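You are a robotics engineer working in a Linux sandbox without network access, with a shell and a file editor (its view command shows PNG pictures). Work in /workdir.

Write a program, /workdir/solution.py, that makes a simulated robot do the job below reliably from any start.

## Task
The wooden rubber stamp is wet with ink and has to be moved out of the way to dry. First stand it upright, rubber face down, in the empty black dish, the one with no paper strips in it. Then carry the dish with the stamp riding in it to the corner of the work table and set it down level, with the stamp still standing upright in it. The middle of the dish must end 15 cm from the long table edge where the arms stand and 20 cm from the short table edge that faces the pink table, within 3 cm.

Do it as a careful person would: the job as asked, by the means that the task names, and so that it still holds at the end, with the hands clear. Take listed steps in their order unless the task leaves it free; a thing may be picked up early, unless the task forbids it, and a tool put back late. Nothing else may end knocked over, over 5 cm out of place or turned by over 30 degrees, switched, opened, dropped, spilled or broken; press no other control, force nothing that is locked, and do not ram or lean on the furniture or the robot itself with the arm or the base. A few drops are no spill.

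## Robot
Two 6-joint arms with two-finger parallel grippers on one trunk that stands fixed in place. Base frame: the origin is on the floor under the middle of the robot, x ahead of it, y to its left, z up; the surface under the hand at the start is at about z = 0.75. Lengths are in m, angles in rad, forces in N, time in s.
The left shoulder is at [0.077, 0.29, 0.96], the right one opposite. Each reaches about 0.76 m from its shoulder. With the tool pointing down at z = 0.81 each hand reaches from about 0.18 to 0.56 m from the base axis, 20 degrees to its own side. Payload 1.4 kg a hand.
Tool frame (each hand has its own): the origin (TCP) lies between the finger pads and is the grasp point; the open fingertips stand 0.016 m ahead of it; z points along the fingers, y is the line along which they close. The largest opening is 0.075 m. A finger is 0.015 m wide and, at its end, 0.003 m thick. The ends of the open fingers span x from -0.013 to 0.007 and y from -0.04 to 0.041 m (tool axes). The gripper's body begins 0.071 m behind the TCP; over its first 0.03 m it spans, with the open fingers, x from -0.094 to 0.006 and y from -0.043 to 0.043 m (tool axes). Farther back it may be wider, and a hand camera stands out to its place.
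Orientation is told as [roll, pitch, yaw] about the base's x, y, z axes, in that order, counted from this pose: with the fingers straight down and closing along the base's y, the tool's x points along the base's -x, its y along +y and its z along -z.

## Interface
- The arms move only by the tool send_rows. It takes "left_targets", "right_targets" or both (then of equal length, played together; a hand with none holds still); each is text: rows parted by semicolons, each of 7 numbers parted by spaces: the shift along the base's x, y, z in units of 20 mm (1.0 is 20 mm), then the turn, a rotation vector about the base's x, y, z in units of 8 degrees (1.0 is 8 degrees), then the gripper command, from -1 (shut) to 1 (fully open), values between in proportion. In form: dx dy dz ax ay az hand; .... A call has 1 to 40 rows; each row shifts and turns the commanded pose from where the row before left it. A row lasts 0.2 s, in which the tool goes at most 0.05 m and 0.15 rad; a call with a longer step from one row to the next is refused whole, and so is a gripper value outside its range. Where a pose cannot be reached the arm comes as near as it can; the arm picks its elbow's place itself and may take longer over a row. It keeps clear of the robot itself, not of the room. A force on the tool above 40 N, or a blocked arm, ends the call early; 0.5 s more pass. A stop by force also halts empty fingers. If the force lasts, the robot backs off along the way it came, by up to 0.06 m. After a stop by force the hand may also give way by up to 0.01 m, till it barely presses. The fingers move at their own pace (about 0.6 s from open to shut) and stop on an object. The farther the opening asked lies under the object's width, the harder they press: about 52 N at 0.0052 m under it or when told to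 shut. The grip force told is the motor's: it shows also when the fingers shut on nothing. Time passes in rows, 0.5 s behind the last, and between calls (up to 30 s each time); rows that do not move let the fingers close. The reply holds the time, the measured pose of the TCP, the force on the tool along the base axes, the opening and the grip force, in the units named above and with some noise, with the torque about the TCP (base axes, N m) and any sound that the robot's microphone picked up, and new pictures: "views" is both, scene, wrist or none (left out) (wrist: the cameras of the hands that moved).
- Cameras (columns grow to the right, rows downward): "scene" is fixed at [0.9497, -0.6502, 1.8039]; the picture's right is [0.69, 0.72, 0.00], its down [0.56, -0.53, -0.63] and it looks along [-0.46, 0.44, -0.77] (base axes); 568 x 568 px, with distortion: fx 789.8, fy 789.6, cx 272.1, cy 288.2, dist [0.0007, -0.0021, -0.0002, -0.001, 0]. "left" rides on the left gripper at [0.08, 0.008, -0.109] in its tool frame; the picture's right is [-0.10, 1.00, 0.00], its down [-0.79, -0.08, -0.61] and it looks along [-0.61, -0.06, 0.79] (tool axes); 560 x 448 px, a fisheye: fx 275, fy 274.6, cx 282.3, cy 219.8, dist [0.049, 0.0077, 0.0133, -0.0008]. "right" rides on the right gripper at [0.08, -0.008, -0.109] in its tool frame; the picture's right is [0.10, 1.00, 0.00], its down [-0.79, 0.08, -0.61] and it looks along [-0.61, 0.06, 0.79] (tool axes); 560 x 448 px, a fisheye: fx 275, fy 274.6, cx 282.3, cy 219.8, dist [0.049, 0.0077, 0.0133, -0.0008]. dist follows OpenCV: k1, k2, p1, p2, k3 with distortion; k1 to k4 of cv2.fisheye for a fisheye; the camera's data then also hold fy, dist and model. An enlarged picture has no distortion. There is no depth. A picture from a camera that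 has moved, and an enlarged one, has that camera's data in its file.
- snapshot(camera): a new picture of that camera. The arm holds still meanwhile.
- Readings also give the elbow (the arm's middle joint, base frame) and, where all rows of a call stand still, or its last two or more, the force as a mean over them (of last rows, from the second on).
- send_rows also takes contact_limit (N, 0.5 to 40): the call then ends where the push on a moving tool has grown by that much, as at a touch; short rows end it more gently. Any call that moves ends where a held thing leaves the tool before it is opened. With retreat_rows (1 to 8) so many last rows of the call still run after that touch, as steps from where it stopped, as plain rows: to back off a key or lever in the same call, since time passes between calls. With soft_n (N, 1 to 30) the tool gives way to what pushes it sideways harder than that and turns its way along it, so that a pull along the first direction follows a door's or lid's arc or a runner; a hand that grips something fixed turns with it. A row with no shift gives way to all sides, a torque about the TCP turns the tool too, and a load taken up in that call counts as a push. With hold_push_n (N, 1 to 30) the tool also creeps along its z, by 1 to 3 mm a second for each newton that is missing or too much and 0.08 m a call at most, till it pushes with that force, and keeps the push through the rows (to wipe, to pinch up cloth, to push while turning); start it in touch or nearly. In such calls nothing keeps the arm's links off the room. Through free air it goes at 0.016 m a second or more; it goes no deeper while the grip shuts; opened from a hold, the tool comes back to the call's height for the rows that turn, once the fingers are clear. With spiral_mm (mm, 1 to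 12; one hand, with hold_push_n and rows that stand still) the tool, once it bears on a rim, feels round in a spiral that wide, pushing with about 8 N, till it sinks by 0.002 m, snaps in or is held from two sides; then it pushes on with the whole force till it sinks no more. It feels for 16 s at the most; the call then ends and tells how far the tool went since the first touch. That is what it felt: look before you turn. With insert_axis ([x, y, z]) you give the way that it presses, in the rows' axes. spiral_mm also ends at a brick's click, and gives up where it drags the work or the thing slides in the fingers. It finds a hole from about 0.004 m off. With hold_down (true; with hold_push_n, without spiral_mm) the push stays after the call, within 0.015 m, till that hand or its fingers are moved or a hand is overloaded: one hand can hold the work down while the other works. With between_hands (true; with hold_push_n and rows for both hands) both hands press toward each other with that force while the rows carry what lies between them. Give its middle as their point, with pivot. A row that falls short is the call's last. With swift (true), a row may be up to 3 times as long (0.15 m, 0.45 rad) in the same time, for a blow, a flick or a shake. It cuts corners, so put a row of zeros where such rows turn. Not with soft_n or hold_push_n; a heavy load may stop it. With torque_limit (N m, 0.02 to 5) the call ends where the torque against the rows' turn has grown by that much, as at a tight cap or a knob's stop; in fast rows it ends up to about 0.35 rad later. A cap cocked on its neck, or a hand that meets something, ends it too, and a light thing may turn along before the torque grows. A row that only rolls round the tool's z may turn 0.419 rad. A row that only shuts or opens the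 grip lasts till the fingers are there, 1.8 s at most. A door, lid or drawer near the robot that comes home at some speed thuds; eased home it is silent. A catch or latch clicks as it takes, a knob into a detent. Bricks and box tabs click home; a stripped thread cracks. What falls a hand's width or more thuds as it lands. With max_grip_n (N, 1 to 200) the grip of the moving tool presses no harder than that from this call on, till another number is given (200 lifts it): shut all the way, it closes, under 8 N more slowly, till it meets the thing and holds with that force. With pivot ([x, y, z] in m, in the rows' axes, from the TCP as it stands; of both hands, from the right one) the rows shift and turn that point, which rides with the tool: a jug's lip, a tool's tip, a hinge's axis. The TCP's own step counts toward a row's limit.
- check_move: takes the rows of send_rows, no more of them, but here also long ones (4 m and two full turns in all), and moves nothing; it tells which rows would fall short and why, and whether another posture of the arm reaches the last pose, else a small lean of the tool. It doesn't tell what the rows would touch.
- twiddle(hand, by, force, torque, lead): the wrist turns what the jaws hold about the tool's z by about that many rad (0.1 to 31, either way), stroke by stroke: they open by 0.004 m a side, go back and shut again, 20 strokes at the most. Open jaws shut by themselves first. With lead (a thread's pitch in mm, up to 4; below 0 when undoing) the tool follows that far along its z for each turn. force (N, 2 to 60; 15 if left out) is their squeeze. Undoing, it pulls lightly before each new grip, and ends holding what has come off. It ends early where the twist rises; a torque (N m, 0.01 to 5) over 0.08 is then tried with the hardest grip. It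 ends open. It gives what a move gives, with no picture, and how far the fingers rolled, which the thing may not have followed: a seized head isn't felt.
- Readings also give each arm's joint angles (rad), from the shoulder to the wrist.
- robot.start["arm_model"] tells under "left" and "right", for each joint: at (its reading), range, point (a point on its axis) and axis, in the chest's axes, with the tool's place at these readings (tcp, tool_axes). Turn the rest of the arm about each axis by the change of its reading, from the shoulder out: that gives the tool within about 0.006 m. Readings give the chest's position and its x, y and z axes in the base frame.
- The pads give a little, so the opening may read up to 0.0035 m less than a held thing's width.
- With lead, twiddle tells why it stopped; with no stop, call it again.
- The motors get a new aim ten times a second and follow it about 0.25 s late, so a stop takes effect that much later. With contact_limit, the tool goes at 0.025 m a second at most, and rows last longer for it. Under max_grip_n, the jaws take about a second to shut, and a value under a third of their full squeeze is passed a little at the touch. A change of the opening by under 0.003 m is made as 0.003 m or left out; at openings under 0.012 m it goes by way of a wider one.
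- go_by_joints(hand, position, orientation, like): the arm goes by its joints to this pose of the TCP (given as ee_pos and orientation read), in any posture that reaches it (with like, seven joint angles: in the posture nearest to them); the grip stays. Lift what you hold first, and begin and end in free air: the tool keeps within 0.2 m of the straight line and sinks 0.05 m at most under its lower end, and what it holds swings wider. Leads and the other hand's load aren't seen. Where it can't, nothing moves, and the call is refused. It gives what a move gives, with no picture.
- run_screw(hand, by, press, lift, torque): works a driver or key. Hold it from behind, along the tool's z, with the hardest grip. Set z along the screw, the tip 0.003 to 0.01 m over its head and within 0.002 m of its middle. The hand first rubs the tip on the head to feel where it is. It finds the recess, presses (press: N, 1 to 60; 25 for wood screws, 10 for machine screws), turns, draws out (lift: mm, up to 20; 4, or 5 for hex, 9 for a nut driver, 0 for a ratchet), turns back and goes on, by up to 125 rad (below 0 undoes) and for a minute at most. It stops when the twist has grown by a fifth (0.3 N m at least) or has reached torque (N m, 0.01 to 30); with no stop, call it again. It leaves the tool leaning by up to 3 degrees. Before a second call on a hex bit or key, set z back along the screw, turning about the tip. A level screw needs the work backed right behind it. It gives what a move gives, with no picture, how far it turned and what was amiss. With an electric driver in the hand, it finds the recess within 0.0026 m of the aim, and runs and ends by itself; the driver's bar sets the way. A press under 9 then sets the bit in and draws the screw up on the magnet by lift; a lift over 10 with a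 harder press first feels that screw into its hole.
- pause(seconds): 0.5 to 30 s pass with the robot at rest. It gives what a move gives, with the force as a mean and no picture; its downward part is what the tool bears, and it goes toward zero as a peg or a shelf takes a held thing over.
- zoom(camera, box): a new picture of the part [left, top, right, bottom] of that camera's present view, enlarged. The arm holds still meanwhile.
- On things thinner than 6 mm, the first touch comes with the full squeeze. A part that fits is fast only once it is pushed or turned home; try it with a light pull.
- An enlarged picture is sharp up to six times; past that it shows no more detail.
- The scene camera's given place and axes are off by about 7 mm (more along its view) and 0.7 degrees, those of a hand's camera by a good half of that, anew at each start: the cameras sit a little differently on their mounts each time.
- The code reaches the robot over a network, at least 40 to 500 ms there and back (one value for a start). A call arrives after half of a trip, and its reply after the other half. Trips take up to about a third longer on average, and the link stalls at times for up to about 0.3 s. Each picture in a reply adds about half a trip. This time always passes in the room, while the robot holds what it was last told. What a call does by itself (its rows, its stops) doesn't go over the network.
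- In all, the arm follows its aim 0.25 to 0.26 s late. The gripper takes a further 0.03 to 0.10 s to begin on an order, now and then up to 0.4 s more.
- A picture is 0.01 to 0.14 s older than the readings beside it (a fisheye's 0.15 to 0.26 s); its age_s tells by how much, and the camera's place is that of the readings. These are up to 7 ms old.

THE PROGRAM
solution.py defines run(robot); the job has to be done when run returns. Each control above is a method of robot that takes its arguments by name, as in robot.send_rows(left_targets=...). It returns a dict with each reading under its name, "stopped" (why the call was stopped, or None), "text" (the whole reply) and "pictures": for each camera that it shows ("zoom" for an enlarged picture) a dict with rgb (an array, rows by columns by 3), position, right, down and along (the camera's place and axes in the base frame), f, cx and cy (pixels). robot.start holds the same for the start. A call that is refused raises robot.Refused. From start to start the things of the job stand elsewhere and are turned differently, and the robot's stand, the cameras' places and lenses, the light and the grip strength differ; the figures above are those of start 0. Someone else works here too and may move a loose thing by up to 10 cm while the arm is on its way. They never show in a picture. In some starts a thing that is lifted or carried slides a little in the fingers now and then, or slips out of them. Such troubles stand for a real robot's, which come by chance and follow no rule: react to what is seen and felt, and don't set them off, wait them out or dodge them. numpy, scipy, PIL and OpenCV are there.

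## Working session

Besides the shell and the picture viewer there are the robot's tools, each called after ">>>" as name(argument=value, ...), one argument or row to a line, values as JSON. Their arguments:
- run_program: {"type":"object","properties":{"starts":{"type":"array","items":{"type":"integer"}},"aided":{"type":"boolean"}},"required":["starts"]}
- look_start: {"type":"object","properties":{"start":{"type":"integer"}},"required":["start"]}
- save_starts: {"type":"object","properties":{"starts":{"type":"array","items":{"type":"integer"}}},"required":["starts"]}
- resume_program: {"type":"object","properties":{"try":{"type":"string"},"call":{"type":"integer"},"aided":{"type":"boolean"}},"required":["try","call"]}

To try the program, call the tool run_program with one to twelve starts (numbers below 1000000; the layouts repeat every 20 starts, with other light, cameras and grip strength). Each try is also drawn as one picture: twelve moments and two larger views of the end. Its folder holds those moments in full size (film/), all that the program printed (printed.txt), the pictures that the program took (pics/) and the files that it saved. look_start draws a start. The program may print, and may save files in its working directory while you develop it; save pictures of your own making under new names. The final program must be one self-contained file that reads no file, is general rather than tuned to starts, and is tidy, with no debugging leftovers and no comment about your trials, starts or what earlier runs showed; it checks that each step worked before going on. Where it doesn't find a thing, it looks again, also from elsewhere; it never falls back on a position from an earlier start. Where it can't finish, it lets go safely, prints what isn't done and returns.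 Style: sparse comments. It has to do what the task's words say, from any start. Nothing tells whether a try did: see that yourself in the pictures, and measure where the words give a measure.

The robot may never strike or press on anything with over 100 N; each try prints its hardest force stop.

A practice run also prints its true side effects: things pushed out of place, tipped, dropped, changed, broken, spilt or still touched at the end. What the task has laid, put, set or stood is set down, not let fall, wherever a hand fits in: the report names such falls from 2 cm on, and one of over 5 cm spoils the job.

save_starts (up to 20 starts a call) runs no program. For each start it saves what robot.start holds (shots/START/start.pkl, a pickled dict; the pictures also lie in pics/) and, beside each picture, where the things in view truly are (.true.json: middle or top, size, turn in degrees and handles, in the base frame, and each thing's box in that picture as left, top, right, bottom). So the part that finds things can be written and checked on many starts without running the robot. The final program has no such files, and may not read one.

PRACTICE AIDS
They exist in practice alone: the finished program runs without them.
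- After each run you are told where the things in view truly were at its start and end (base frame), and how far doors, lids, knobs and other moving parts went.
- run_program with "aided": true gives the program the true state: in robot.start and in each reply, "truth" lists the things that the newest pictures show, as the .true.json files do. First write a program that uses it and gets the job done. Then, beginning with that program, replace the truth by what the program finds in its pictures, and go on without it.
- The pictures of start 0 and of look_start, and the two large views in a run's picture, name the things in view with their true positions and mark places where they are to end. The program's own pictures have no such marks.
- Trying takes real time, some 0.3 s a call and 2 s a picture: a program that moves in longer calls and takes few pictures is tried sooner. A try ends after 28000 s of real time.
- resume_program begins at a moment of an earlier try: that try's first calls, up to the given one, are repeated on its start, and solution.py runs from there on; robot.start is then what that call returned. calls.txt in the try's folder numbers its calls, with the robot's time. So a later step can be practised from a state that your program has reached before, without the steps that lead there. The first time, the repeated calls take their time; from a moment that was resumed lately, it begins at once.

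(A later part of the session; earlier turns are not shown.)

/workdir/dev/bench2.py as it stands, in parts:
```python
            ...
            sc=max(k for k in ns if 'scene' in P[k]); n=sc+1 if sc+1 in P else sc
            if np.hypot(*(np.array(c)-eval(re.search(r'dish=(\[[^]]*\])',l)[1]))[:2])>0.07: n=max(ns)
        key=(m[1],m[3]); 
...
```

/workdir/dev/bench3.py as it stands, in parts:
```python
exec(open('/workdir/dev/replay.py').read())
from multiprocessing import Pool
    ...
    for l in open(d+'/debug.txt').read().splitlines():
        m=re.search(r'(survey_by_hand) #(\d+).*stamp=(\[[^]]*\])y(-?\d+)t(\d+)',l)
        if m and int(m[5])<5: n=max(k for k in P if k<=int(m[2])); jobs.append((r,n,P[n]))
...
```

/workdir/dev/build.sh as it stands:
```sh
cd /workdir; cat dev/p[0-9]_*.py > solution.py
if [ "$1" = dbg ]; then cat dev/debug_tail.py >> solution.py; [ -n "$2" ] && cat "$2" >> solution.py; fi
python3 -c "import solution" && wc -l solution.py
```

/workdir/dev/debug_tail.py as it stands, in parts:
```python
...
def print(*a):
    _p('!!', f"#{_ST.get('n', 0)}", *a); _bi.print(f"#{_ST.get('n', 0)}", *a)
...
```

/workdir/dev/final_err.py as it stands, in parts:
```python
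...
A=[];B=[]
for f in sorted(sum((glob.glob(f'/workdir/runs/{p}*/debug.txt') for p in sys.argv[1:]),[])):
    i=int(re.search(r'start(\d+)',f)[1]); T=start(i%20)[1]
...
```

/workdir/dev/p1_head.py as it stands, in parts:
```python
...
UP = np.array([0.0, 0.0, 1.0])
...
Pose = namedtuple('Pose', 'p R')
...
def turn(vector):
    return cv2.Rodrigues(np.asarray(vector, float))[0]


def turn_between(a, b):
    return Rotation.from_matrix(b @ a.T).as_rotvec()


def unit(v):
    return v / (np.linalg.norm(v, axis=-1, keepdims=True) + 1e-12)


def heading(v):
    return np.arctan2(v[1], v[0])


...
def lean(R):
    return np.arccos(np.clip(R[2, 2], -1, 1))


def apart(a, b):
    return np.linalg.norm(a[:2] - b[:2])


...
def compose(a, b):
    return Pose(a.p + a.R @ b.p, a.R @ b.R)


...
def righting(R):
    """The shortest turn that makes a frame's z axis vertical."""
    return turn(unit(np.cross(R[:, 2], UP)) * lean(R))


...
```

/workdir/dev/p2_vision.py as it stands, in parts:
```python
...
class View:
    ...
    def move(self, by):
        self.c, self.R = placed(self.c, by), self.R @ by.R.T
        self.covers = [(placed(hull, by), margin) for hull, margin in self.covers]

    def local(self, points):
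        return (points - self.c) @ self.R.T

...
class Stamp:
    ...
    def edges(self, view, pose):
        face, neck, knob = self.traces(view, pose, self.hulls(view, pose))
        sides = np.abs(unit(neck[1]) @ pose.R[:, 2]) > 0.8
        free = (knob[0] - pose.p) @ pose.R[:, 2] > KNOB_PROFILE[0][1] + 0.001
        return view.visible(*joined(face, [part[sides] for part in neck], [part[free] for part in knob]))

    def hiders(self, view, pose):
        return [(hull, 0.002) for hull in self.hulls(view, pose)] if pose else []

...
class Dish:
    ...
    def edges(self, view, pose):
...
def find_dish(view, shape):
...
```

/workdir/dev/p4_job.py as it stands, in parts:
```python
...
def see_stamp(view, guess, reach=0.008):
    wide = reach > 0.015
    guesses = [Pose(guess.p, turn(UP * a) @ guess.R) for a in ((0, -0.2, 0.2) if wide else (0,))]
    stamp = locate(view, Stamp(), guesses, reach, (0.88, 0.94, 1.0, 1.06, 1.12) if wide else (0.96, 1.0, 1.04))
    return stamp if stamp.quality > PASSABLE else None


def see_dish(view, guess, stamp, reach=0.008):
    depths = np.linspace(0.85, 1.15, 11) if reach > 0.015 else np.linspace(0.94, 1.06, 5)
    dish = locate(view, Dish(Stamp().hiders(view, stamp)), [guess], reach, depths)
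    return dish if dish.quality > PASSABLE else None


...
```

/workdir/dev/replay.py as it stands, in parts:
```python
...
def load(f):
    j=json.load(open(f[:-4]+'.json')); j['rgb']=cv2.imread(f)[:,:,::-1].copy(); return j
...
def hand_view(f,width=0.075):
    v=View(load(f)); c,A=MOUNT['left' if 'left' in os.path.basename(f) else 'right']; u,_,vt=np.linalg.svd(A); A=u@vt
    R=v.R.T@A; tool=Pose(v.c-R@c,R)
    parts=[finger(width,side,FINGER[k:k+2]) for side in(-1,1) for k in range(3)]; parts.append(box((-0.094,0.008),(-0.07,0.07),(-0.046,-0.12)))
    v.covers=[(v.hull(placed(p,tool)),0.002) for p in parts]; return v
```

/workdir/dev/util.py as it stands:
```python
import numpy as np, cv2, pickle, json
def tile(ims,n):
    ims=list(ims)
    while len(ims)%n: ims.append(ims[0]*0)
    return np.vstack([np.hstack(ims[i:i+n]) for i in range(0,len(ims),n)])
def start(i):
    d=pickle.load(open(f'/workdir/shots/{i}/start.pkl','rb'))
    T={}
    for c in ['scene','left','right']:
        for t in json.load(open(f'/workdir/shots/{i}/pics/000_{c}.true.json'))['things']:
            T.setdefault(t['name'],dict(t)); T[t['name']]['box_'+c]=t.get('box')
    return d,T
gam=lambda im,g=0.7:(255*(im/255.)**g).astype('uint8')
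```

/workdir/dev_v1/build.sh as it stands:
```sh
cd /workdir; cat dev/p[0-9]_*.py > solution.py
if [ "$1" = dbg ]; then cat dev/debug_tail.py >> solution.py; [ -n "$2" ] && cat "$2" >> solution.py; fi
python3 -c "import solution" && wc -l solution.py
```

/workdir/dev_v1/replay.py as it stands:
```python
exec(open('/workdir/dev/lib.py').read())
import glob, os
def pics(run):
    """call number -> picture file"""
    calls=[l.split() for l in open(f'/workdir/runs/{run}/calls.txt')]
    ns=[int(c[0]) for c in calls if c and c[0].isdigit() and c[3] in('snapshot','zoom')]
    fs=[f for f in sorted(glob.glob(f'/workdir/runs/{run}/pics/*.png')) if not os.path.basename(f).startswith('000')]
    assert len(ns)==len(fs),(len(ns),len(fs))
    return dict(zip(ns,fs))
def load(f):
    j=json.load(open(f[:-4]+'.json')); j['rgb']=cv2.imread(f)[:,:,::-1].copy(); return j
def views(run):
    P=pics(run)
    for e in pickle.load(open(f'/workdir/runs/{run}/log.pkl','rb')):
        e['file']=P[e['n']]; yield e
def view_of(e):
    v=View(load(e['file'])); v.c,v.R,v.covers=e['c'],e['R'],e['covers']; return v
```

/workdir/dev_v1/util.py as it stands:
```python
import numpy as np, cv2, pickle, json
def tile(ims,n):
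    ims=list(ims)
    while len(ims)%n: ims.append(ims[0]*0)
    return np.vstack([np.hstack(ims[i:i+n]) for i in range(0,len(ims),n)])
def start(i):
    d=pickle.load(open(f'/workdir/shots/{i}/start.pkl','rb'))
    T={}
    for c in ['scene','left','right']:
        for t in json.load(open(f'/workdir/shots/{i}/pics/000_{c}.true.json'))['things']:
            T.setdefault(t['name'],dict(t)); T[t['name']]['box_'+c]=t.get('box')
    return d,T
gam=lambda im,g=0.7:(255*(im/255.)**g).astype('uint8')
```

View /workdir/pics/m55715.png

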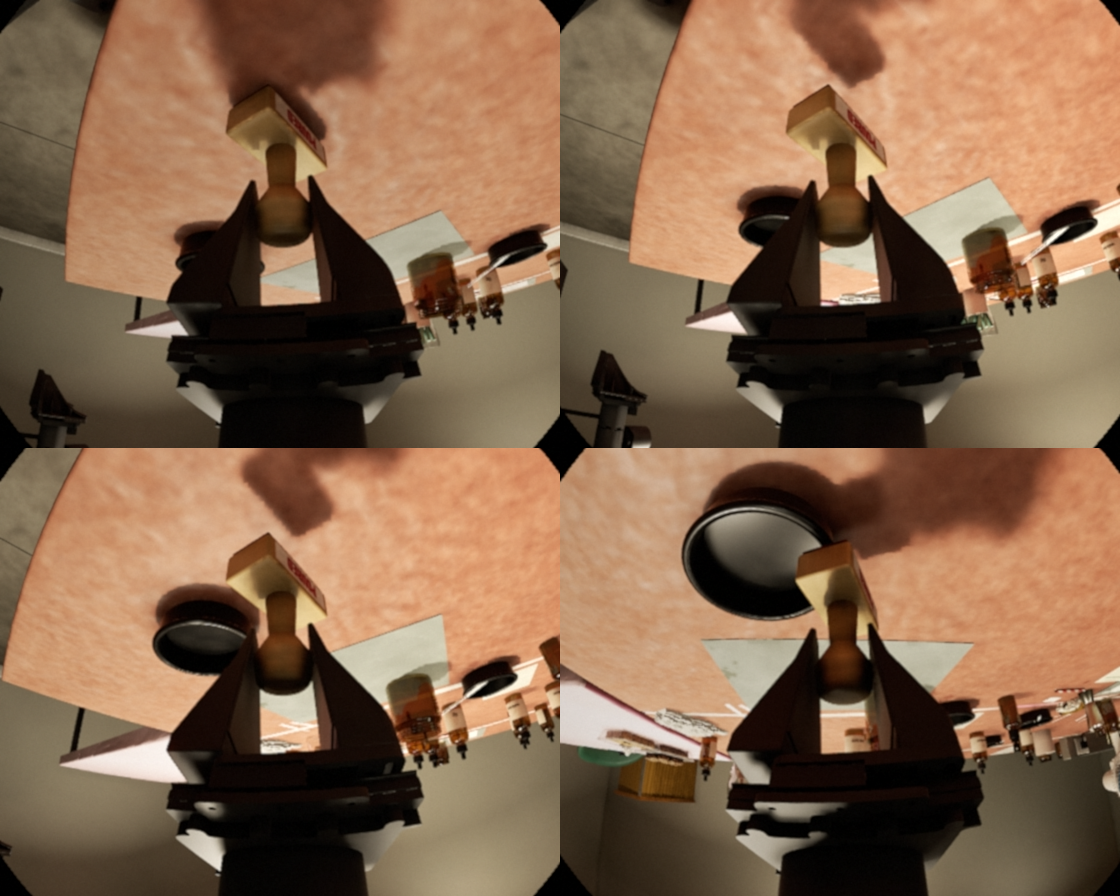

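```bash
cd /workdir && cat dev/lib.py && cat > dev/t6.py <<'E'
exec(open('/workdir/dev/replay.py').read())
v=hand_view('/workdir/runs/027_start55715/pics/028_left.png',0.027)
print(v.c)
img=load('/workdir/runs/027_start55715/pics/028_left.png')['rgb'].copy()
img=cv2.resize(img,None,fx=3,fy=3,interpolation=cv2.INTER_CUBIC)
rng=np.random.default_rng(0)
for k in range(10):
    g=Pose(np.array([0.478,0.011,0.75])+np.r_[rng.normal(0,0.01,2),0],np.eye(3))
    d=see_dish(v,g,None,0.04)
    if d:
        print((d.p*1000).round(0),np.degrees(np.cross(UP,d.R[:,2])[:2]).round(1),round(d.quality,2),len(Dish().edges(v,d)[0]))
        for p in Dish().edges(v,d)[1]: cv2.circle(img,tuple(int(x) for x in (p+0.5)*3),1,(0,255,0) if lean(d.R)<0.12 else (0,128,255),-1)
cv2.imwrite('/workdir/pics/t6.png',img[350:800,350:900,::-1])
# logged fits in bring_stamp
rows=[]
for f in sorted(sum((glob.glob(f'/workdir/runs/{p}*/debug.txt') for p in ('013','021','022','023')),[])):
    L=open(f).read().splitlines(); inside=False
    for i,l in enumerate(L):
        if l.startswith('> bring_stamp'): inside=True
        if l.startswith('< bring_stamp') or l.startswith('!!'): inside=False
        if inside and 'see_dish' in l:
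            s=np.array(eval(re.search(r'stamp=(\[[^]]*\])',l)[1])); t=np.array(eval(re.search(r'dish=(\[[^]]*\])',l)[1]))
            m=re.search(r': \[\[([^]]*)\] y\S+ t\[([^]]*)\] q([\d.]+)',l)
            if not m: rows.append((apart(s,t),np.nan,np.nan,0)); continue
            p=np.array([float(x) for x in m[1].split()])/1000; tl=np.hypot(*[float(x) for x in m[2].split()])
            rows.append((apart(s,t),apart(p,t)*1000,tl,float(m[3])))
R=np.array(rows)
for a,b in((0,.02),(.02,.06),(.06,.09),(.09,.11),(.11,.13),(.13,.2)):
    X=R[(R[:,0]>=a)&(R[:,0]<b)]
    print(a,b,len(X),'none',np.isnan(X[:,1]).sum(),'err',np.nanpercentile(X[:,1],[50,90,100]).round(0),'tilt',np.nanpercentile(X[:,2],[50,90,100]).round(1),'q',np.percentile(X[:,3],[0,10,50]).round(2))
E
python3 dev/t6.py
```

```text
import sys; sys.path.insert(0,"/workdir/dev")
import glob as _g
for _f in sorted(_g.glob('/workdir/dev/p[0-9]_*.py')): exec(compile(open(_f).read(),_f,'exec'))
from util import *
def draw(view,items,scale=2):
    im=(255*(np.clip(view.rgb[:,:,::-1],0,255)/255.)**0.6).astype('u1'); im=cv2.resize(im,None,fx=scale,fy=scale,interpolation=cv2.INTER_CUBIC)
    for shape,pose in items:
      if pose is None: continue
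      for p in shape.edges(view,pose)[1]:
        cv2.circle(im,tuple(np.round(((p+.5)*scale-.5)*16).astype(int)),14,(0,255,0) if isinstance(shape,Stamp) else (255,255,0),-1,cv2.LINE_AA,4)
    return im
[0.3228 0.1931 0.9202]
[490.   7. 754.] [-0.9 -1.6] 0.69 86
[490.   7. 754.] [-0.9 -1.6] 0.69 86
[490.   7. 754.] [-0.9 -1.6] 0.69 86
[490.   7. 754.] [-1.  -1.6] 0.69 86
[490.   7. 754.] [-0.9 -1.6] 0.69 86
[490.   7. 754.] [-0.9 -1.6] 0.69 86
[490.   7. 754.] [-1.  -1.6] 0.69 86
[490.   7. 754.] [-0.9 -1.6] 0.69 86
[490.   7. 754.] [-0.9 -1.6] 0.69 86
[490.   7. 754.] [-1.  -1.6] 0.69 86
0 0.02 207 none 0 err [ 3. 10. 17.] tilt [0.2 0.7 6.1] q [0.67 0.82 0.92]
0.02 0.06 32 none 0 err [ 4. 13. 38.] tilt [0.6 1.3 5.4] q [0.5  0.7  0.85]
0.06 0.09 20 none 0 err [ 5.  8. 11.] tilt [0.7 1.6 5.1] q [0.67 0.76 0.86]
0.09 0.11 11 none 1 err [3. 7. 8.] tilt [0.5 1.  1. ] q [0.   0.83 0.84]
0.11 0.13 4 none 0 err [ 7. 17. 20.] tilt [0.8 4.2 5.7] q [0.81 0.82 0.86]
0.13 0.2 4 none 0 err [ 6. 11. 13.] tilt [0.7 0.8 0.8] q [0.84 0.84 0.86]
```

View /workdir/pics/t6.png

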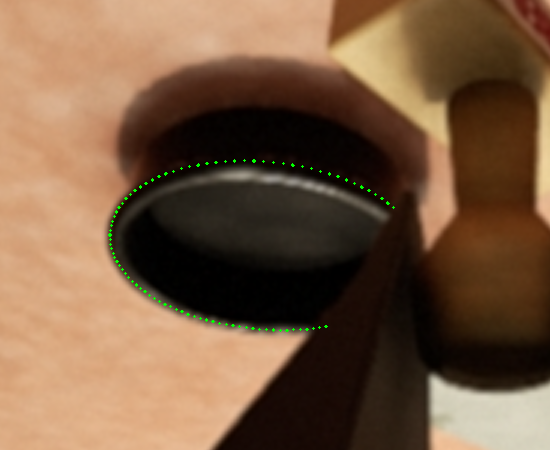

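```bash
cd /workdir && sh dev/build.sh dbg
```

```text
1340 solution.py
```

>>> run_program(
  starts=[55715,32442,34484,31421],
  aided=true,
)

```text
start 55715: the program ran to its end; ended at 233 s after 180 calls; force stops 0; side effects: none; picture: runs/028_start55715/film.png
truly, at the start (base frame, m): rubber stamp middle [0.407, 0.204, 0.789], turned 166.0 degrees; empty dish middle [0.478, 0.011, 0.765], turned 176.0 degrees; work table corner by the pink table top [0.43, -0.2, 0.75], turned -90.0 degrees
truly, at the end (base frame, m): rubber stamp middle [0.45, -0.19, 0.794], turned 163.0 degrees; empty dish middle [0.453, -0.193, 0.765], turned 137.0 degrees; work table corner by the pink table top [0.43, -0.2, 0.75], turned -90.0 degrees
#71 Looking again: the right arm stopped in row 8 (right hand): the held thing left the tool; the commanded pose is now the measured one.
#100 Looking again: the right arm stopped in row 11 (right hand): the held thing left the tool; the commanded pose is now the measured one.
#129 Looking again: the right arm stopped in row 6 (right hand): the held thing left the tool; the commanded pose is now the measured one.
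#180 Done: the stamp stands in the dish, and the dish at the corner.

start 32442: the program ran to its end; ended at 191 s after 141 calls; force stops 0; side effects: none; picture: runs/028_start32442/film.png
truly, at the start (base frame, m): rubber stamp middle [0.487, 0.137, 0.789], turned 169.0 degrees; empty dish middle [0.376, 0.053, 0.765], turned -97.0 degrees; work table corner by the pink table top [0.43, -0.2, 0.75], turned -90.0 degrees
truly, at the end (base frame, m): rubber stamp middle [0.452, -0.199, 0.794], turned -158.0 degrees; empty dish middle [0.45, -0.193, 0.765], turned -107.0 degrees; work table corner by the pink table top [0.43, -0.2, 0.75], turned -90.0 degrees
truly, parts that move: spray button slides from 0 (shut) to 4 (open) mm: -0 at the start, -0 to -0 on the way, -0 at the end
#52 Looking again: the stamp is in the way of the fingers.
#141 Done: the stamp stands in the dish, and the dish at the corner.

start 34484: the program ran to its end; ended at 190 s after 137 calls; force stops 0; side effects: none; picture: runs/028_start34484/film.png
truly, at the start (base frame, m): rubber stamp middle [0.538, 0.189, 0.789], turned 60.0 degrees; empty dish middle [0.53, 0.088, 0.765], turned 3.0 degrees; work table corner by the pink table top [0.48, -0.15, 0.75], turned -90.0 degrees
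truly, at the end (base frame, m): rubber stamp middle [0.5, -0.141, 0.794], turned 34.0 degrees; empty dish middle [0.5, -0.149, 0.765], turned 17.0 degrees; work table corner by the pink table top [0.48, -0.15, 0.75], turned -90.0 degrees
truly, parts that move: spray button slides from 0 (shut) to 4 (open) mm: -0 at the start, -0 to -0 on the way, -0 at the end
#137 Done: the stamp stands in the dish, and the dish at the corner.

start 31421: the program ran to its end; ended at 198 s after 134 calls; force stops 0; side effects: none; picture: runs/028_start31421/film.png
truly, at the start (base frame, m): rubber stamp middle [0.523, 0.149, 0.789], turned -69.0 degrees; empty dish middle [0.529, -0.001, 0.765], turned 174.0 degrees; work table corner by the pink table top [0.53, -0.2, 0.75], turned -90.0 degrees
truly, at the end (base frame, m): rubber stamp middle [0.546, -0.205, 0.794], turned -157.0 degrees; empty dish middle [0.543, -0.199, 0.765], turned 139.0 degrees; work table corner by the pink table top [0.53, -0.2, 0.75], turned -90.0 degrees
#78 Looking again: the right arm stopped in row 4 (right hand): the held thing left the tool; the commanded pose is now the measured one.
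#134 Done: the stamp stands in the dish, and the dish at the corner.
```

```bash
cd /workdir && cp dev/final_v2.py solution.py && grep -v '^      #' runs/028_start55715/debug.txt | cut -c1-200 | head -40; for s in 32442 34484 31421; do echo == $s; grep -E 'survey|carry_dish|take_dish|!!|held_dish' runs/028_start$s/debug.txt | cut -c1-260; done
```

```text
    find_stamp #5: [[400.7 207.3 756.1] y165 t[-0.5  0.1] q1.00] 
    survey_from_afar #5: ([[467.1  12.5 750. ] y0 t[0. 0.]], [[398.3 205.9 750.1] y165 t[-0.5  0.1]], [ 432.8 -198.8  750. ]) stamp=[0.407, 0.204, 0.789]y166t0 dish=[0.478, 0.011, 0.765]y176t0
    plan_carry #5: (Grip(0.01 right y38 p25 s1), [ 432.8 -198.8  750. ], 0.2618) 
> stand_stamp #5 [[467.1  12.5 750. ] y0 t[0. 0.]] [[398.3 205.9 750.1] y165 t[-0.5  0.1]] Grip(0.49 left y-40 p25 s0) Grip(0.01 right y38 p25 s1)
> take_stamp #5 [[398.3 205.9 750.1] y165 t[-0.5  0.1]] Grip(0.49 left y-40 p25 s0)
    see_stamp #8: [[414.2 202.8 751.1] y170 t[ 1.  -1.5] q0.85] stamp=[0.407, 0.204, 0.789]y166t0 dish=[0.478, 0.011, 0.765]y176t0
    skew [-1.3  1.2  0. ] mount [-3.2 -1.  -2.7] q0.66 -> [[410.5 200.3 750.6] y170 t[ 0. -0.]]
    see_stamp #10: [[407.6 196.9 753.1] y170 t[-0.5 -0. ] q0.93] stamp=[0.407, 0.204, 0.789]y166t0 dish=[0.478, 0.011, 0.765]y176t0
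    skew [-0.8  1.4  0. ] mount [-3.2 -1.  -2.7] q0.66 -> [[407.5 197.7 753.1] y170 t[-0. -0.]]
    see_stamp #13: [[407.8 197.4 753.2] y170 t[-0.3 -0.5] q0.97] stamp=[0.407, 0.204, 0.789]y166t0 dish=[0.478, 0.011, 0.765]y176t0
    skew [-0.7  2.   0. ] mount [-3.2 -0.7 -2.7] q0.82 -> [[407.3 197.7 753.1] y170 t[-0. -0.]]
    see_stamp #15: [[406.4 199.8 754.8] y170 t[ 2.2 -0.5] q0.92] stamp=[0.407, 0.203, 0.789]y166t2 dish=[0.478, 0.011, 0.765]y176t0
    held_stamp #15: [[18.5  1.7 50.1] y-32 t[  1.9 -24.4]] 
    see_stamp #18: [[405.8 200.8 800.6] y168 t[2.6 0.6] q0.95] stamp=[0.408, 0.202, 0.833]y166t2 dish=[0.478, 0.011, 0.765]y176t0
    held_stamp #18: [[20.   1.5 47.7] y-30 t[  1.6 -25.3]] 
< take_stamp #18: ([[20.   1.5 47.7] y-30 t[  1.6 -25.3]], 0.7531) 
> bring_stamp #18 [[20.   1.5 47.7] y-30 t[  1.6 -25.3]] [[467.1  12.5 750. ] y0 t[0. 0.]] Grip(0.01 right y38 p25 s1)
    see_stamp #20: [[431.5 132.7 798. ] y-177 t[-0.3 -1.2] q0.90] stamp=[0.43, 0.141, 0.831]y180t2 dish=[0.478, 0.011, 0.765]y176t0
    held_stamp #20: [[17.8  1.3 51. ] y-31 t[  0.4 -24. ]] 
    see_dish #20: [[487.5   6.2 755.8] y0 t[-0.6  0.5] q0.70] stamp=[0.43, 0.141, 0.831]y180t2 dish=[0.478, 0.011, 0.765]y176t0
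    skew [0.1 1.7 0. ] mount [-3.2 -0.7 -2.7] q0.82 -> [[488.3   7.1 755.2] y0 t[-0.  0.]]
    see_stamp #22: [[461.2  68.5 799.7] y-165 t[ 0.1 -1.1] q0.87] stamp=[0.461, 0.079, 0.831]y-169t2 dish=[0.478, 0.011, 0.765]y176t0
    held_stamp #22: [[18.   0.9 49.9] y-31 t[  0.2 -23.9]] 
    see_dish #22: [[482.7   2.5 758. ] y0 t[-1.  -0.7] q0.83] stamp=[0.461, 0.079, 0.831]y-169t2 dish=[0.478, 0.011, 0.765]y176t0
    skew [0.6 2.8 0. ] mount [-3.2 -0.7 -2.7] q0.82 -> [[481.6   4.2 756.5] y0 t[-0. -0.]]
    see_stamp #24: [[479.1   7.9 801. ] y-156 t[-1.8 -1.2] q0.90] stamp=[0.48, 0.021, 0.831]y-158t2 dish=[0.478, 0.011, 0.765]y176t0
    held_stamp #24: [[17.6 -0.1 50.2] y-30 t[ -1.3 -22.7]] 
    see_dish #24: [[478.1  -0.8 758.2] y-0 t[-0.1 -0.8] q0.96] stamp=[0.48, 0.021, 0.831]y-158t2 dish=[0.478, 0.011, 0.765]y176t0
    skew [ 0.2  3.5 -0. ] mount [-3.2 -0.7 -2.7] q0.82 -> [[476.8  -0.7 758.1] y-0 t[-0. -0.]]
    see_stamp #26: [[472.5   4.7 800.7] y-155 t[-0.2 -0. ] q0.92] stamp=[0.474, 0.016, 0.831]y-157t3 dish=[0.478, 0.011, 0.765]y176t0
    held_stamp #26: [[17.9  0.2 50.1] y-30 t[ -1.5 -22.8]] 
    see_dish #26: [[476.6  -0.2 758. ] y-0 t[-0.1 -0.3] q0.93] stamp=[0.474, 0.016, 0.831]y-157t3 dish=[0.478, 0.011, 0.765]y176t0
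    skew [ 0.1  3.7 -0. ] mount [-3.2 -0.7 -2.7] q0.82 -> [[476.2  -0.2 758. ] y-0 t[-0. -0.]]
    see_stamp #31: [[470.8   6.1 786.6] y-153 t[2.  1.3] q0.88] stamp=[0.473, 0.017, 0.816]y-156t4 dish=[0.478, 0.011, 0.765]y176t0
    held_stamp #31: [[18.3  0.8 49.6] y-31 t[  0.3 -23.9]] 
    see_dish #31: [[476.7  -0.  758.1] y-0 t[ 0.1 -0.1] q0.87] stamp=[0.473, 0.017, 0.816]y-156t4 dish=[0.478, 0.011, 0.765]y176t0
    skew [-0.   3.7 -0. ] mount [-3.2 -0.7 -2.7] q0.82 -> [[476.6  -0.1 758.1] y-0 t[ 0. -0.]]
    see_stamp #34: [[473.3   4.  772.7] y-154 t[ 0.7 -0.9] q0.86] stamp=[0.473, 0.014, 0.801]y-159t1 dish=[0.478, 0.011, 0.765]y176t0
    held_stamp #34: [[17.7  1.  49.6] y-32 t[  0.8 -23.1]] 
    see_dish #34: [[477.6   1.2 759. ] y0 t[-0.2  0.1] q0.83] stamp=[0.473, 0.014, 0.801]y-159t1 dish=[0.478, 0.011, 0.765]y176t0
== 32442
    survey_from_afar #5: ([[407.3  36.4 750. ] y0 t[0. 0.]], [[513.8 118.1 750.3] y169 t[ 0.1 -0.5]], [ 477.9 -202.8  750. ]) stamp=[0.487, 0.137, 0.789]y169t0 dish=[0.376, 0.053, 0.765]y-97t0
    survey_from_afar #49: ([[407.4  36.4 750. ] y0 t[0. 0.]], [[409.3  32.1 755.1] y31 t[0.1 0.2]], [ 477.9 -202.8  750. ]) stamp=[0.379, 0.048, 0.794]y-149t0 dish=[0.376, 0.053, 0.765]y-97t0
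> carry_dish #49 [[407.4  36.4 750. ] y0 t[0. 0.]] [[409.3  32.1 755.1] y31 t[0.1 0.2]] Grip(0.16 right y44 p35 s-1) [ 477.9 -202.8  750. ] 0.2618
> take_dish #49 [[407.4  36.4 750. ] y0 t[0. 0.]] [[409.3  32.1 755.1] y31 t[0.1 0.2]] Grip(0.16 right y44 p35 s-1)
!! #52 Looking again: the stamp is in the way of the fingers.
    survey_from_afar #55: ([[407.4  36.4 750. ] y0 t[0. 0.]], [[409.3  32.  755.1] y31 t[0.1 0.2]], [ 477.9 -202.8  750. ]) stamp=[0.379, 0.048, 0.794]y-149t0 dish=[0.376, 0.053, 0.765]y-97t0
> carry_dish #55 [[407.4  36.4 750. ] y0 t[0. 0.]] [[409.3  32.  755.1] y31 t[0.1 0.2]] Grip(0.30 right y14 p25 s-1) [ 477.9 -202.8  750. ] 0.2618
> take_dish #55 [[407.4  36.4 750. ] y0 t[0. 0.]] [[409.3  32.  755.1] y31 t[0.1 0.2]] Grip(0.30 right y14 p25 s-1)
< take_dish #68: ([[372.6  51.1 749.8] y-0 t[ 0. -0.]], [[375.1  46.3 757.3] y29 t[0.9 0.7]]) 
    held_dish #69: [[  8.5 -48.2  27.9] y-164 t[ -0.2 -24.4]] 
    held_dish #73: [[  9.1 -47.4  29.5] y-164 t[  1.7 -24.2]] 
    held_dish #75: [[  9.3 -47.   29.1] y-164 t[  2.1 -23.8]] 
    held_dish #77: [[  9.3 -48.3  30.2] y-164 t[  1.6 -24.2]] 
    held_dish #79: [[  9.6 -47.8  30.3] y-164 t[  1.6 -24.3]] 
    held_dish #81: [[ 12.  -47.8  32.9] y-164 t[  2.  -25.6]] 
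< carry_dish #92: None 
    survey_from_afar #95: ([[ 506.3 -208.7  750. ] y0 t[0. 0.]], [[ 507.9 -214.5  755.2] y24 t[-0.5  0. ]], [ 477.9 -202.8  750. ]) stamp=[0.484, -0.205, 0.794]y-156t0 dish=[0.482, -0.199, 0.765]y-105t0
    survey_by_hand #99: ([[ 478.4 -201.9  750. ] y-0 t[-0.  0.]], [[ 480.8 -207.6  759.6] y23 t[ 0.1 -1.2]], [ 442.4 -201.3  750. ]) stamp=[0.484, -0.205, 0.794]y-156t0 dish=[0.482, -0.199, 0.765]y-105t0
> carry_dish #99 [[ 478.4 -201.9  750. ] y-0 t[-0.  0.]] [[ 480.8 -207.6  759.6] y23 t[ 0.1 -1.2]] Grip(0.04 right y13 p25 s-1) [ 442.4 -201.3  750. ] 0.2618
> take_dish #99 [[ 478.4 -201.9  750. ] y-0 t[-0.  0.]] [[ 480.8 -207.6  759.6] y23 t[ 0.1 -1.2]] Grip(0.04 right y13 p25 s-1)
< take_dish #115: ([[ 477.6 -199.2  748. ] y-0 t[ 0. -0.]], [[ 480.1 -204.9  755.2] y23 t[0.4 0.2]]) 
    held_dish #116: [[  9.1 -48.3  28. ] y-165 t[  0.2 -24.2]] 
    held_dish #119: [[  9.4 -48.1  28.8] y-165 t[  0.9 -24. ]] 
    held_dish #121: [[  9.  -48.   28.7] y-165 t[  1.  -23.9]] 
< carry_dish #134: None 
    survey_from_afar #137: ([[ 475.7 -202.3  750. ] y0 t[0. 0.]], [[ 477.1 -208.3  755.3] y22 t[-0.4  0.2]], [ 477.9 -202.8  750. ]) stamp=[0.452, -0.199, 0.794]y-158t0 dish=[0.45, -0.193, 0.765]y-107t0
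    survey_by_hand #141: ([[ 445.  -195.3  750. ] y-0 t[ 0. -0.]], [[ 446.1 -200.9  761. ] y20 t[0.2 0.4]], [ 441. -202.  750.]) stamp=[0.452, -0.199, 0.794]y-158t0 dish=[0.45, -0.193, 0.765]y-107t0
!! #141 Done: the stamp stands in the dish, and the dish at the corner.
== 34484
    survey_from_afar #5: ([[564.5  88.1 750. ] y0 t[0. 0.]], [[570.9 187.2 750.2] y60 t[ 0.3 -0.1]], [ 538.7 -140.4  750. ]) stamp=[0.538, 0.189, 0.789]y60t0 dish=[0.53, 0.088, 0.765]y3t0
    survey_from_afar #44: ([[564.5  88.1 750. ] y0 t[0. 0.]], [[565.4  95.3 755.1] y20 t[0.3 0.1]], [ 538.7 -140.4  750. ]) stamp=[0.532, 0.095, 0.794]y20t0 dish=[0.53, 0.088, 0.765]y3t0
> carry_dish #44 [[564.5  88.1 750. ] y0 t[0. 0.]] [[565.4  95.3 755.1] y20 t[0.3 0.1]] Grip(1.93 right y8 p35 s1) [ 538.7 -140.4  750. ] 0.2618
> take_dish #44 [[564.5  88.1 750. ] y0 t[0. 0.]] [[565.4  95.3 755.1] y20 t[0.3 0.1]] Grip(1.93 right y8 p35 s1)
< take_dish #61: ([[529.3  86.5 750.7] y-0 t[ 0. -0.]], [[532.6  94.6 756.7] y19 t[-0.2  0.1]]) 
    held_dish #62: [[12.9 46.7 22.3] y-171 t[ -0.8 -33. ]] 
    held_dish #67: [[14.6 45.8 23.8] y-171 t[ -3.2 -32.8]] 
    held_dish #69: [[12.4 49.3 26.6] y-171 t[ -2.3 -32.3]] 
    held_dish #71: [[14.  46.6 24.3] y-171 t[ -2.8 -32.6]] 
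    held_dish #73: [[14.7 45.7 24.1] y-171 t[ -3.  -32.8]] 
< carry_dish #86: None 
    survey_from_afar #90: ([[ 576.4 -133.8  750. ] y0 t[0. 0.]], [[ 575.6 -126.6  755.1] y33 t[-0.   0.1]], [ 538.7 -140.4  750. ]) stamp=[0.542, -0.131, 0.794]y33t0 dish=[0.542, -0.138, 0.765]y16t0
    survey_by_hand #94: ([[ 540.6 -137.   750. ] y-0 t[-0.  0.]], [[ 543.  -128.7  756.4] y34 t[ 1.1 -1.9]], [ 494.8 -146.4  750. ]) stamp=[0.542, -0.131, 0.794]y33t0 dish=[0.542, -0.138, 0.765]y16t0
> carry_dish #94 [[ 540.6 -137.   750. ] y-0 t[-0.  0.]] [[ 543.  -128.7  756.4] y34 t[ 1.1 -1.9]] Grip(0.01 right y19 p25 s1) [ 494.8 -146.4  750. ] 0.2618
> take_dish #94 [[ 540.6 -137.   750. ] y-0 t[-0.  0.]] [[ 543.  -128.7  756.4] y34 t[ 1.1 -1.9]] Grip(0.01 right y19 p25 s1)
< take_dish #110: ([[ 541.7 -140.2  748.9] y-0 t[ 0. -0.]], [[ 542.7 -132.8  755.7] y33 t[-1.4 -0.7]]) 
    held_dish #111: [[ 7.8 47.6 24.9] y-159 t[ -0.2 -24.2]] 
    held_dish #115: [[ 8.8 45.2 24.7] y-159 t[ -2.6 -24. ]] 
    held_dish #117: [[ 8.6 45.7 25.6] y-159 t[ -2.6 -23.8]] 
< carry_dish #129: None 
    survey_from_afar #133: ([[ 536.  -143.7  750. ] y0 t[0. 0.]], [[ 534.7 -136.8  755.1] y35 t[-0.1  0.1]], [ 538.6 -140.4  750. ]) stamp=[0.5, -0.141, 0.794]y34t0 dish=[0.5, -0.149, 0.765]y17t0
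    survey_by_hand #137: ([[ 497.5 -146.5  750. ] y0 t[-0.  0.]], [[ 498.5 -138.7  756.9] y35 t[ 0.9 -0.5]], [ 492.5 -144.5  750. ]) stamp=[0.5, -0.141, 0.794]y34t0 dish=[0.5, -0.149, 0.765]y17t0
!! #137 Done: the stamp stands in the dish, and the dish at the corner.
== 31421
    survey_from_afar #5: ([[533.4  -9.2 750. ] y0 t[0. 0.]], [[526.6 142.  750.5] y112 t[-0.8  0.5]], [ 550.3 -214.8  750. ]) stamp=[0.523, 0.149, 0.789]y-69t0 dish=[0.529, -0.001, 0.765]y174t0
    survey_from_afar #52: ([[533.4  -9.2 750. ] y0 t[0. 0.]], [[537.4 -14.  755.8] y58 t[-1.1  0.8]], [ 550.2 -214.9  750. ]) stamp=[0.534, -0.005, 0.794]y-123t0 dish=[0.529, -0.001, 0.765]y174t0
> carry_dish #52 [[533.4  -9.2 750. ] y0 t[0. 0.]] [[537.4 -14.  755.8] y58 t[-1.1  0.8]] Grip(0.07 right y47 p25 s-1) [ 550.2 -214.9  750. ] 0.2618
> take_dish #52 [[533.4  -9.2 750. ] y0 t[0. 0.]] [[537.4 -14.  755.8] y58 t[-1.1  0.8]] Grip(0.07 right y47 p25 s-1)
< take_dish #67: ([[524.7  -0.5 750.4] y-0 t[ 0. -0.]], [[527.6  -5.6 758.5] y55 t[0.8 0.5]]) 
    held_dish #68: [[  9.1 -49.4  28.2] y-130 t[ -0.2 -23.9]] 
    held_dish #72: [[  9.2 -48.2  27.8] y-130 t[  0.6 -23.7]] 
    held_dish #74: [[  8.5 -49.9  30. ] y-130 t[ -0.1 -23.5]] 
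    held_dish #76: [[  9.3 -49.4  29. ] y-130 t[  0.4 -23.8]] 
!! #78 Looking again: the right arm stopped in row 4 (right hand): the held thing left the tool; the commanded pose is now the measured one.
    survey_from_afar #83: ([[ 543.7 -159.6  750. ] y0 t[0. 0.]], [[ 545.8 -166.9  755.9] y33 t[-1.5  0.6]], [ 550.1 -214.9  750. ]) stamp=[0.542, -0.156, 0.794]y-147t0 dish=[0.539, -0.149, 0.765]y149t0
    survey_by_hand #87: ([[ 536.9 -150.6  750. ] y0 t[-0. -0.]], [[ 534.3 -159.   771. ] y31 t[ 2.5 -3.2]], [ 541.  -203.8  750. ]) stamp=[0.542, -0.156, 0.794]y-147t0 dish=[0.539, -0.149, 0.765]y149t0
> carry_dish #87 [[ 536.9 -150.6  750. ] y0 t[-0. -0.]] [[ 534.3 -159.   771. ] y31 t[ 2.5 -3.2]] Grip(0.01 right y17 p25 s-1) [ 541.  -203.8  750. ] 0.2618
> take_dish #87 [[ 536.9 -150.6  750. ] y0 t[-0. -0.]] [[ 534.3 -159.   771. ] y31 t[ 2.5 -3.2]] Grip(0.01 right y17 p25 s-1)
< take_dish #107: ([[ 536.1 -149.5  749.8] y-1 t[0. 0.]], [[ 534.6 -156.   758.5] y30 t[0.6 0.7]]) 
    held_dish #108: [[  8.6 -49.2  25.8] y-160 t[ -0.8 -24.2]] 
    held_dish #111: [[  8.8 -49.5  27.2] y-160 t[  0.2 -24.2]] 
    held_dish #113: [[  8.9 -48.9  26.9] y-160 t[  0.2 -24.2]] 
< carry_dish #126: None 
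    survey_from_afar #130: ([[ 548. -210.  750.] y0 t[0. 0.]], [[ 550.4 -217.6  755.9] y23 t[-1.5  0.5]], [ 550.  -214.9  750. ]) stamp=[0.546, -0.205, 0.794]y-157t0 dish=[0.543, -0.199, 0.765]y139t0
    survey_by_hand #134: ([[ 538.4 -201.4  750. ] y-0 t[-0. -0.]], [[ 537.2 -208.1  766.5] y22 t[ 0.9 -1.1]], [ 540.9 -204.2  750. ]) stamp=[0.546, -0.205, 0.794]y-157t0 dish=[0.543, -0.199, 0.765]y139t0
!! #134 Done: the stamp stands in the dish, and the dish at the corner.
```

```bash
cd /workdir && cat > dev/t7.py <<'E'
exec(open('/workdir/dev/replay.py').read())
f='/workdir/runs/027_start55715/pics/028_left.png'
img=cv2.resize(load(f)['rgb'].copy(),None,fx=3,fy=3,interpolation=cv2.INTER_CUBIC)
rng=np.random.default_rng(0)
for k in range(40):
    v=hand_view(f,0.027)
    R=turn(np.r_[rng.normal(0,0.03,2),0]); at=np.array([0.41,0.14,0.86]); v.move(Pose(at-R@at,R))
    g=Pose(np.array([0.467,0.0125,0.75]),np.eye(3))
    d=see_dish(v,g,None,0.04)
    if d:
        print((d.p*1000).round(0),np.degrees(np.cross(UP,(R.T@d.R)[:,2])[:2]).round(1),round(d.quality,2),len(Dish().edges(v,d)[0]))
        for p in Dish().edges(v,d)[1]: cv2.circle(img,tuple(int(x) for x in (p+0.5)*3),1,(0,255,0) if lean(R.T@d.R)<0.12 else (0,128,255),-1)
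    else: print(None)
cv2.imwrite('/workdir/pics/t7.png',img[350:800,350:900,::-1])
E
python3 dev/t7.py | sort | uniq -c
```

```text
      1 [483.   7. 749.] [-1.  -1.7] 0.69 86
      1 [484.  11. 743.] [-1.1 -1.7] 0.69 86
      1 [485.   3. 756.] [-0.9 -1.6] 0.69 86
      1 [485.   6. 751.] [-1.  -1.7] 0.69 86
      1 [485.   9. 747.] [-1.  -1.7] 0.69 86
      1 [486.  11. 744.] [-1.1 -1.7] 0.69 86
      1 [486.  12. 743.] [-1.1 -1.7] 0.69 86
      1 [487.   5. 755.] [-0.9 -1.6] 0.69 86
      1 [487.   8. 750.] [-1.  -1.6] 0.69 86
      1 [487.  11. 746.] [-1.  -1.6] 0.69 86
      1 [487.  11. 747.] [-1.1 -1.6] 0.69 86
      1 [488.   3. 759.] [-0.8 -1.6] 0.69 86
      1 [488.   5. 755.] [-0.9 -1.6] 0.69 86
      1 [488.   6. 753.] [-0.9 -1.6] 0.69 86
      2 [488.   7. 752.] [-1.  -1.6] 0.69 86
      1 [488.   8. 750.] [-1.  -1.6] 0.69 86
      1 [489.   5. 756.] [-0.9 -1.6] 0.69 86
      1 [489.   6. 755.] [-0.9 -1.6] 0.69 86
      1 [489.   7. 752.] [-1.  -1.6] 0.69 86
      1 [490.   4. 759.] [-0.9 -1.6] 0.69 86
      1 [490.   5. 756.] [-0.9 -1.6] 0.69 86
      1 [490.   5. 757.] [-0.9 -1.6] 0.69 86
      1 [490.   7. 754.] [-1.  -1.6] 0.69 86
      1 [490.   9. 750.] [-1.1 -1.6] 0.69 86
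      1 [490.   9. 751.] [-1.  -1.6] 0.69 86
      1 [491.   5. 757.] [-0.9 -1.6] 0.69 86
      1 [491.   7. 754.] [-1.  -1.6] 0.69 86
      1 [491.   8. 753.] [-1.  -1.6] 0.69 86
      1 [492.   3. 761.] [-0.9 -1.6] 0.69 86
      1 [492.  10. 751.] [-1.  -1.6] 0.69 86
      1 [492.  12. 748.] [-1.2 -1.7] 0.69 86
      1 [493.   5. 760.] [-0.9 -1.6] 0.69 86
      1 [493.   6. 759.] [-1.  -1.6] 0.69 86
      1 [493.   8. 756.] [-1.  -1.6] 0.69 86
      1 [494.  12. 750.] [-1.1 -1.6] 0.69 86
      1 [495.  -7. 763.] [ 2.3 -1.6] 0.66 87
      1 [497.   9. 757.] [-1.  -1.6] 0.69 86
      1 [497.  -4. 759.] [ 2.2 -1.7] 0.66 87
      1 [498.  -3. 757.] [ 2.2 -1.7] 0.66 87
```

View /workdir/pics/t7.png

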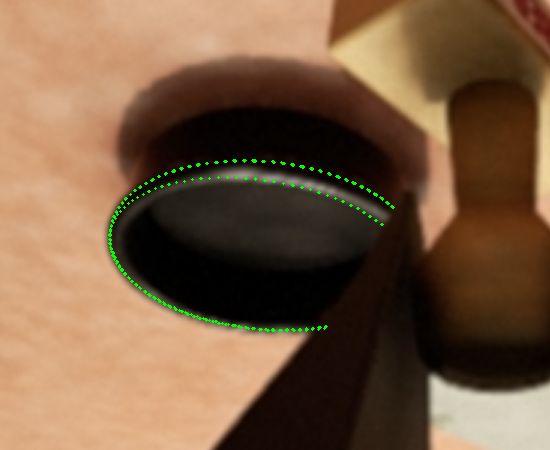

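```bash
cd /workdir && cat runs/027_start55715/pics/028_left.json | head -40; cat > dev/t8.py <<'E'
exec(open('/workdir/dev/replay.py').read())
d='/workdir/runs/027_start55715/pics/'
def t(x): return x and ((x.p*1000).round(0),round(np.degrees(heading(x.R[:,0]))),np.degrees(np.cross(UP,x.R[:,2])[:2]).round(1),round(getattr(x,'quality',0),2))
stamp=Pose(np.array([0.398,0.206,0.75]),turn(UP*np.radians(165)))
for n,reach in(('010',0.04),('012',0.014),('019',0.014)):
    v=hand_view(d+n+'_left.png'); s=see_stamp(v,stamp,reach); print(n,t(s)); stamp=Pose(s.p,righting(s.R)@s.R)
v0=hand_view(d+'019_left.png'); loc=Pose(v0.local(s.p),v0.R@s.R)
for n in('022','025','028'):
    v=hand_view(d+n+'_left.png',0.027); g=Pose(v.c+loc.p@v.R,v.R.T@loc.R); s=see_stamp(v,g); print(n,t(s)); loc=Pose(v.local(s.p),v.R@s.R)
rng=np.random.default_rng(1)
img=cv2.resize(load(d+'028_left.png')['rgb'].copy(),None,fx=3,fy=3,interpolation=cv2.INTER_CUBIC)
for k in range(40):
    v=hand_view(d+'028_left.png',0.027)
    R=turn(np.r_[rng.normal(0,0.06,2),0]); at=np.array([0.41,0.14,0.86]); M=Pose(at-R@at+rng.normal(0,0.002,3),R); v.move(M)
    x=see_dish(v,Pose(np.array([0.467,0.0125,0.75]),np.eye(3)),compose(M,s),0.04)
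    if not x or lean(R.T@x.R)>0.07:
        print(np.degrees(turn_between(np.eye(3),R)).round(1),t(x), x and np.degrees(lean(R.T@x.R)).round(1))
        if x:
            for p in Dish().edges(v,x)[1]: cv2.circle(img,tuple(int(x) for x in (p+0.5)*3),1,(0,128,255),-1)
cv2.imwrite('/workdir/pics/t8.png',img[350:800,350:900,::-1])
E
python3 dev/t8.py
```

```text
{"position": [0.3228, 0.1931, 0.9202], "right": [0.5229, 0.8504, 0.0584], "down": [0.3395, -0.2705, 0.9009], "along": [0.7819, -0.4513, -0.4302], "f": 275.0, "cx": 282.3, "cy": 219.8, "fy": 274.6, "dist": [0.049, 0.0077, 0.0133, -0.0008], "model": "fisheye", "age_s": 0.257}010 (array([414., 204., 747.]), 170, array([ 0.9, -1.5]), np.float64(0.84))
012 (array([409., 200., 749.]), 170, array([ 0.5, -1.6]), np.float64(0.92))
019 (array([409., 201., 750.]), 170, array([ 0.1, -2. ]), np.float64(0.96))
022 (array([409., 201., 750.]), 170, array([ 0.7, -2.7]), np.float64(0.95))
025 (array([410., 200., 794.]), 170, array([-0.2, -2.8]), np.float64(0.93))
028 (array([432., 131., 795.]), -177, array([-1.5, -2.9]), np.float64(0.88))
[-3.8  5.   0. ] (array([492., -21., 747.]), 0, array([-2.9,  1.1]), np.float64(0.63)) 4.0
```

```bash
cd /workdir && cat > dev/t9.py <<'E'
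exec(open('/workdir/dev/t8.py').read().split('rng=')[0])
from multiprocessing import Pool
def one(k):
    rng=np.random.default_rng(k)
    v=hand_view(d+'028_left.png',0.027)
    R=turn(np.r_[np.radians([-0.1,-2.0])[::-1]*[1,-1]*0+rng.normal(0,0.025,2),0])@righting(turn([0.002,-0.035,0])); at=np.array([0.41,0.14,0.86])
    M=Pose(at-R@at+rng.normal(0,0.003,3),R); v.move(M)
    x=see_dish(v,Pose(np.array([0.467,0.0125,0.75])+rng.normal(0,0.002,3)*[1,1,0],np.eye(3)),compose(M,s),0.04)
    return x and (np.degrees(lean(R.T@x.R)),x.quality,Dish().edges(v,x)[1])
cv2.setNumThreads(1)
out=[one(k) for k in range(300)]
print('none',sum(o is None for o in out)); T=np.array([o[:2] for o in out if o]); print(np.histogram(T[:,0],[0,2.5,5,8,11,20,90])[0]); print(T[T[:,0]>5])
img=cv2.resize(load(d+'028_left.png')['rgb'].copy(),None,fx=3,fy=3,interpolation=cv2.INTER_CUBIC)
for o in out:
    if o and o[0]>5:
        for p in o[2]: cv2.circle(img,tuple(int(x) for x in (p+0.5)*3),1,(0,128,255),-1)
cv2.imwrite('/workdir/pics/t9.png',img[350:800,350:900,::-1])
v=hand_view(d+'028_left.png',0.027)
for a in (0.15,0.25,0.35):
    ax=unit(np.cross(UP,v.c-np.array([0.49,0.007,0.754])))
    x=see_dish(v,Pose(np.array([0.49,0.007,0.754]),turn(ax*a)),s,0.02); print(a,t(x))
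print('find',t(find_dish(v,Dish(Stamp().hiders(v,s)))))
E
python3 dev/t9.py
```

```text
010 (array([414., 204., 747.]), 170, array([ 0.9, -1.5]), np.float64(0.84))
012 (array([409., 200., 749.]), 170, array([ 0.5, -1.6]), np.float64(0.92))
019 (array([409., 201., 750.]), 170, array([ 0.1, -2. ]), np.float64(0.96))
022 (array([409., 201., 750.]), 170, array([ 0.7, -2.7]), np.float64(0.95))
025 (array([410., 200., 794.]), 170, array([-0.2, -2.8]), np.float64(0.93))
028 (array([432., 131., 795.]), -177, array([-1.5, -2.9]), np.float64(0.88))
none 0
[298   2   0   0   0   0]
[]
0.15 (array([491.,   5., 753.]), 4, array([-1.5, -1.8]), np.float64(0.68))
0.25 (array([486.,   7., 750.]), -7, array([-10.4,  -6.8]), np.float64(0.67))
0.35 (array([487.,   5., 748.]), -10, array([-11.1,  -6.9]), np.float64(0.68))
find (array([490.,   7., 754.]), 0, array([-0.9, -1.6]), np.float64(0.69))
```

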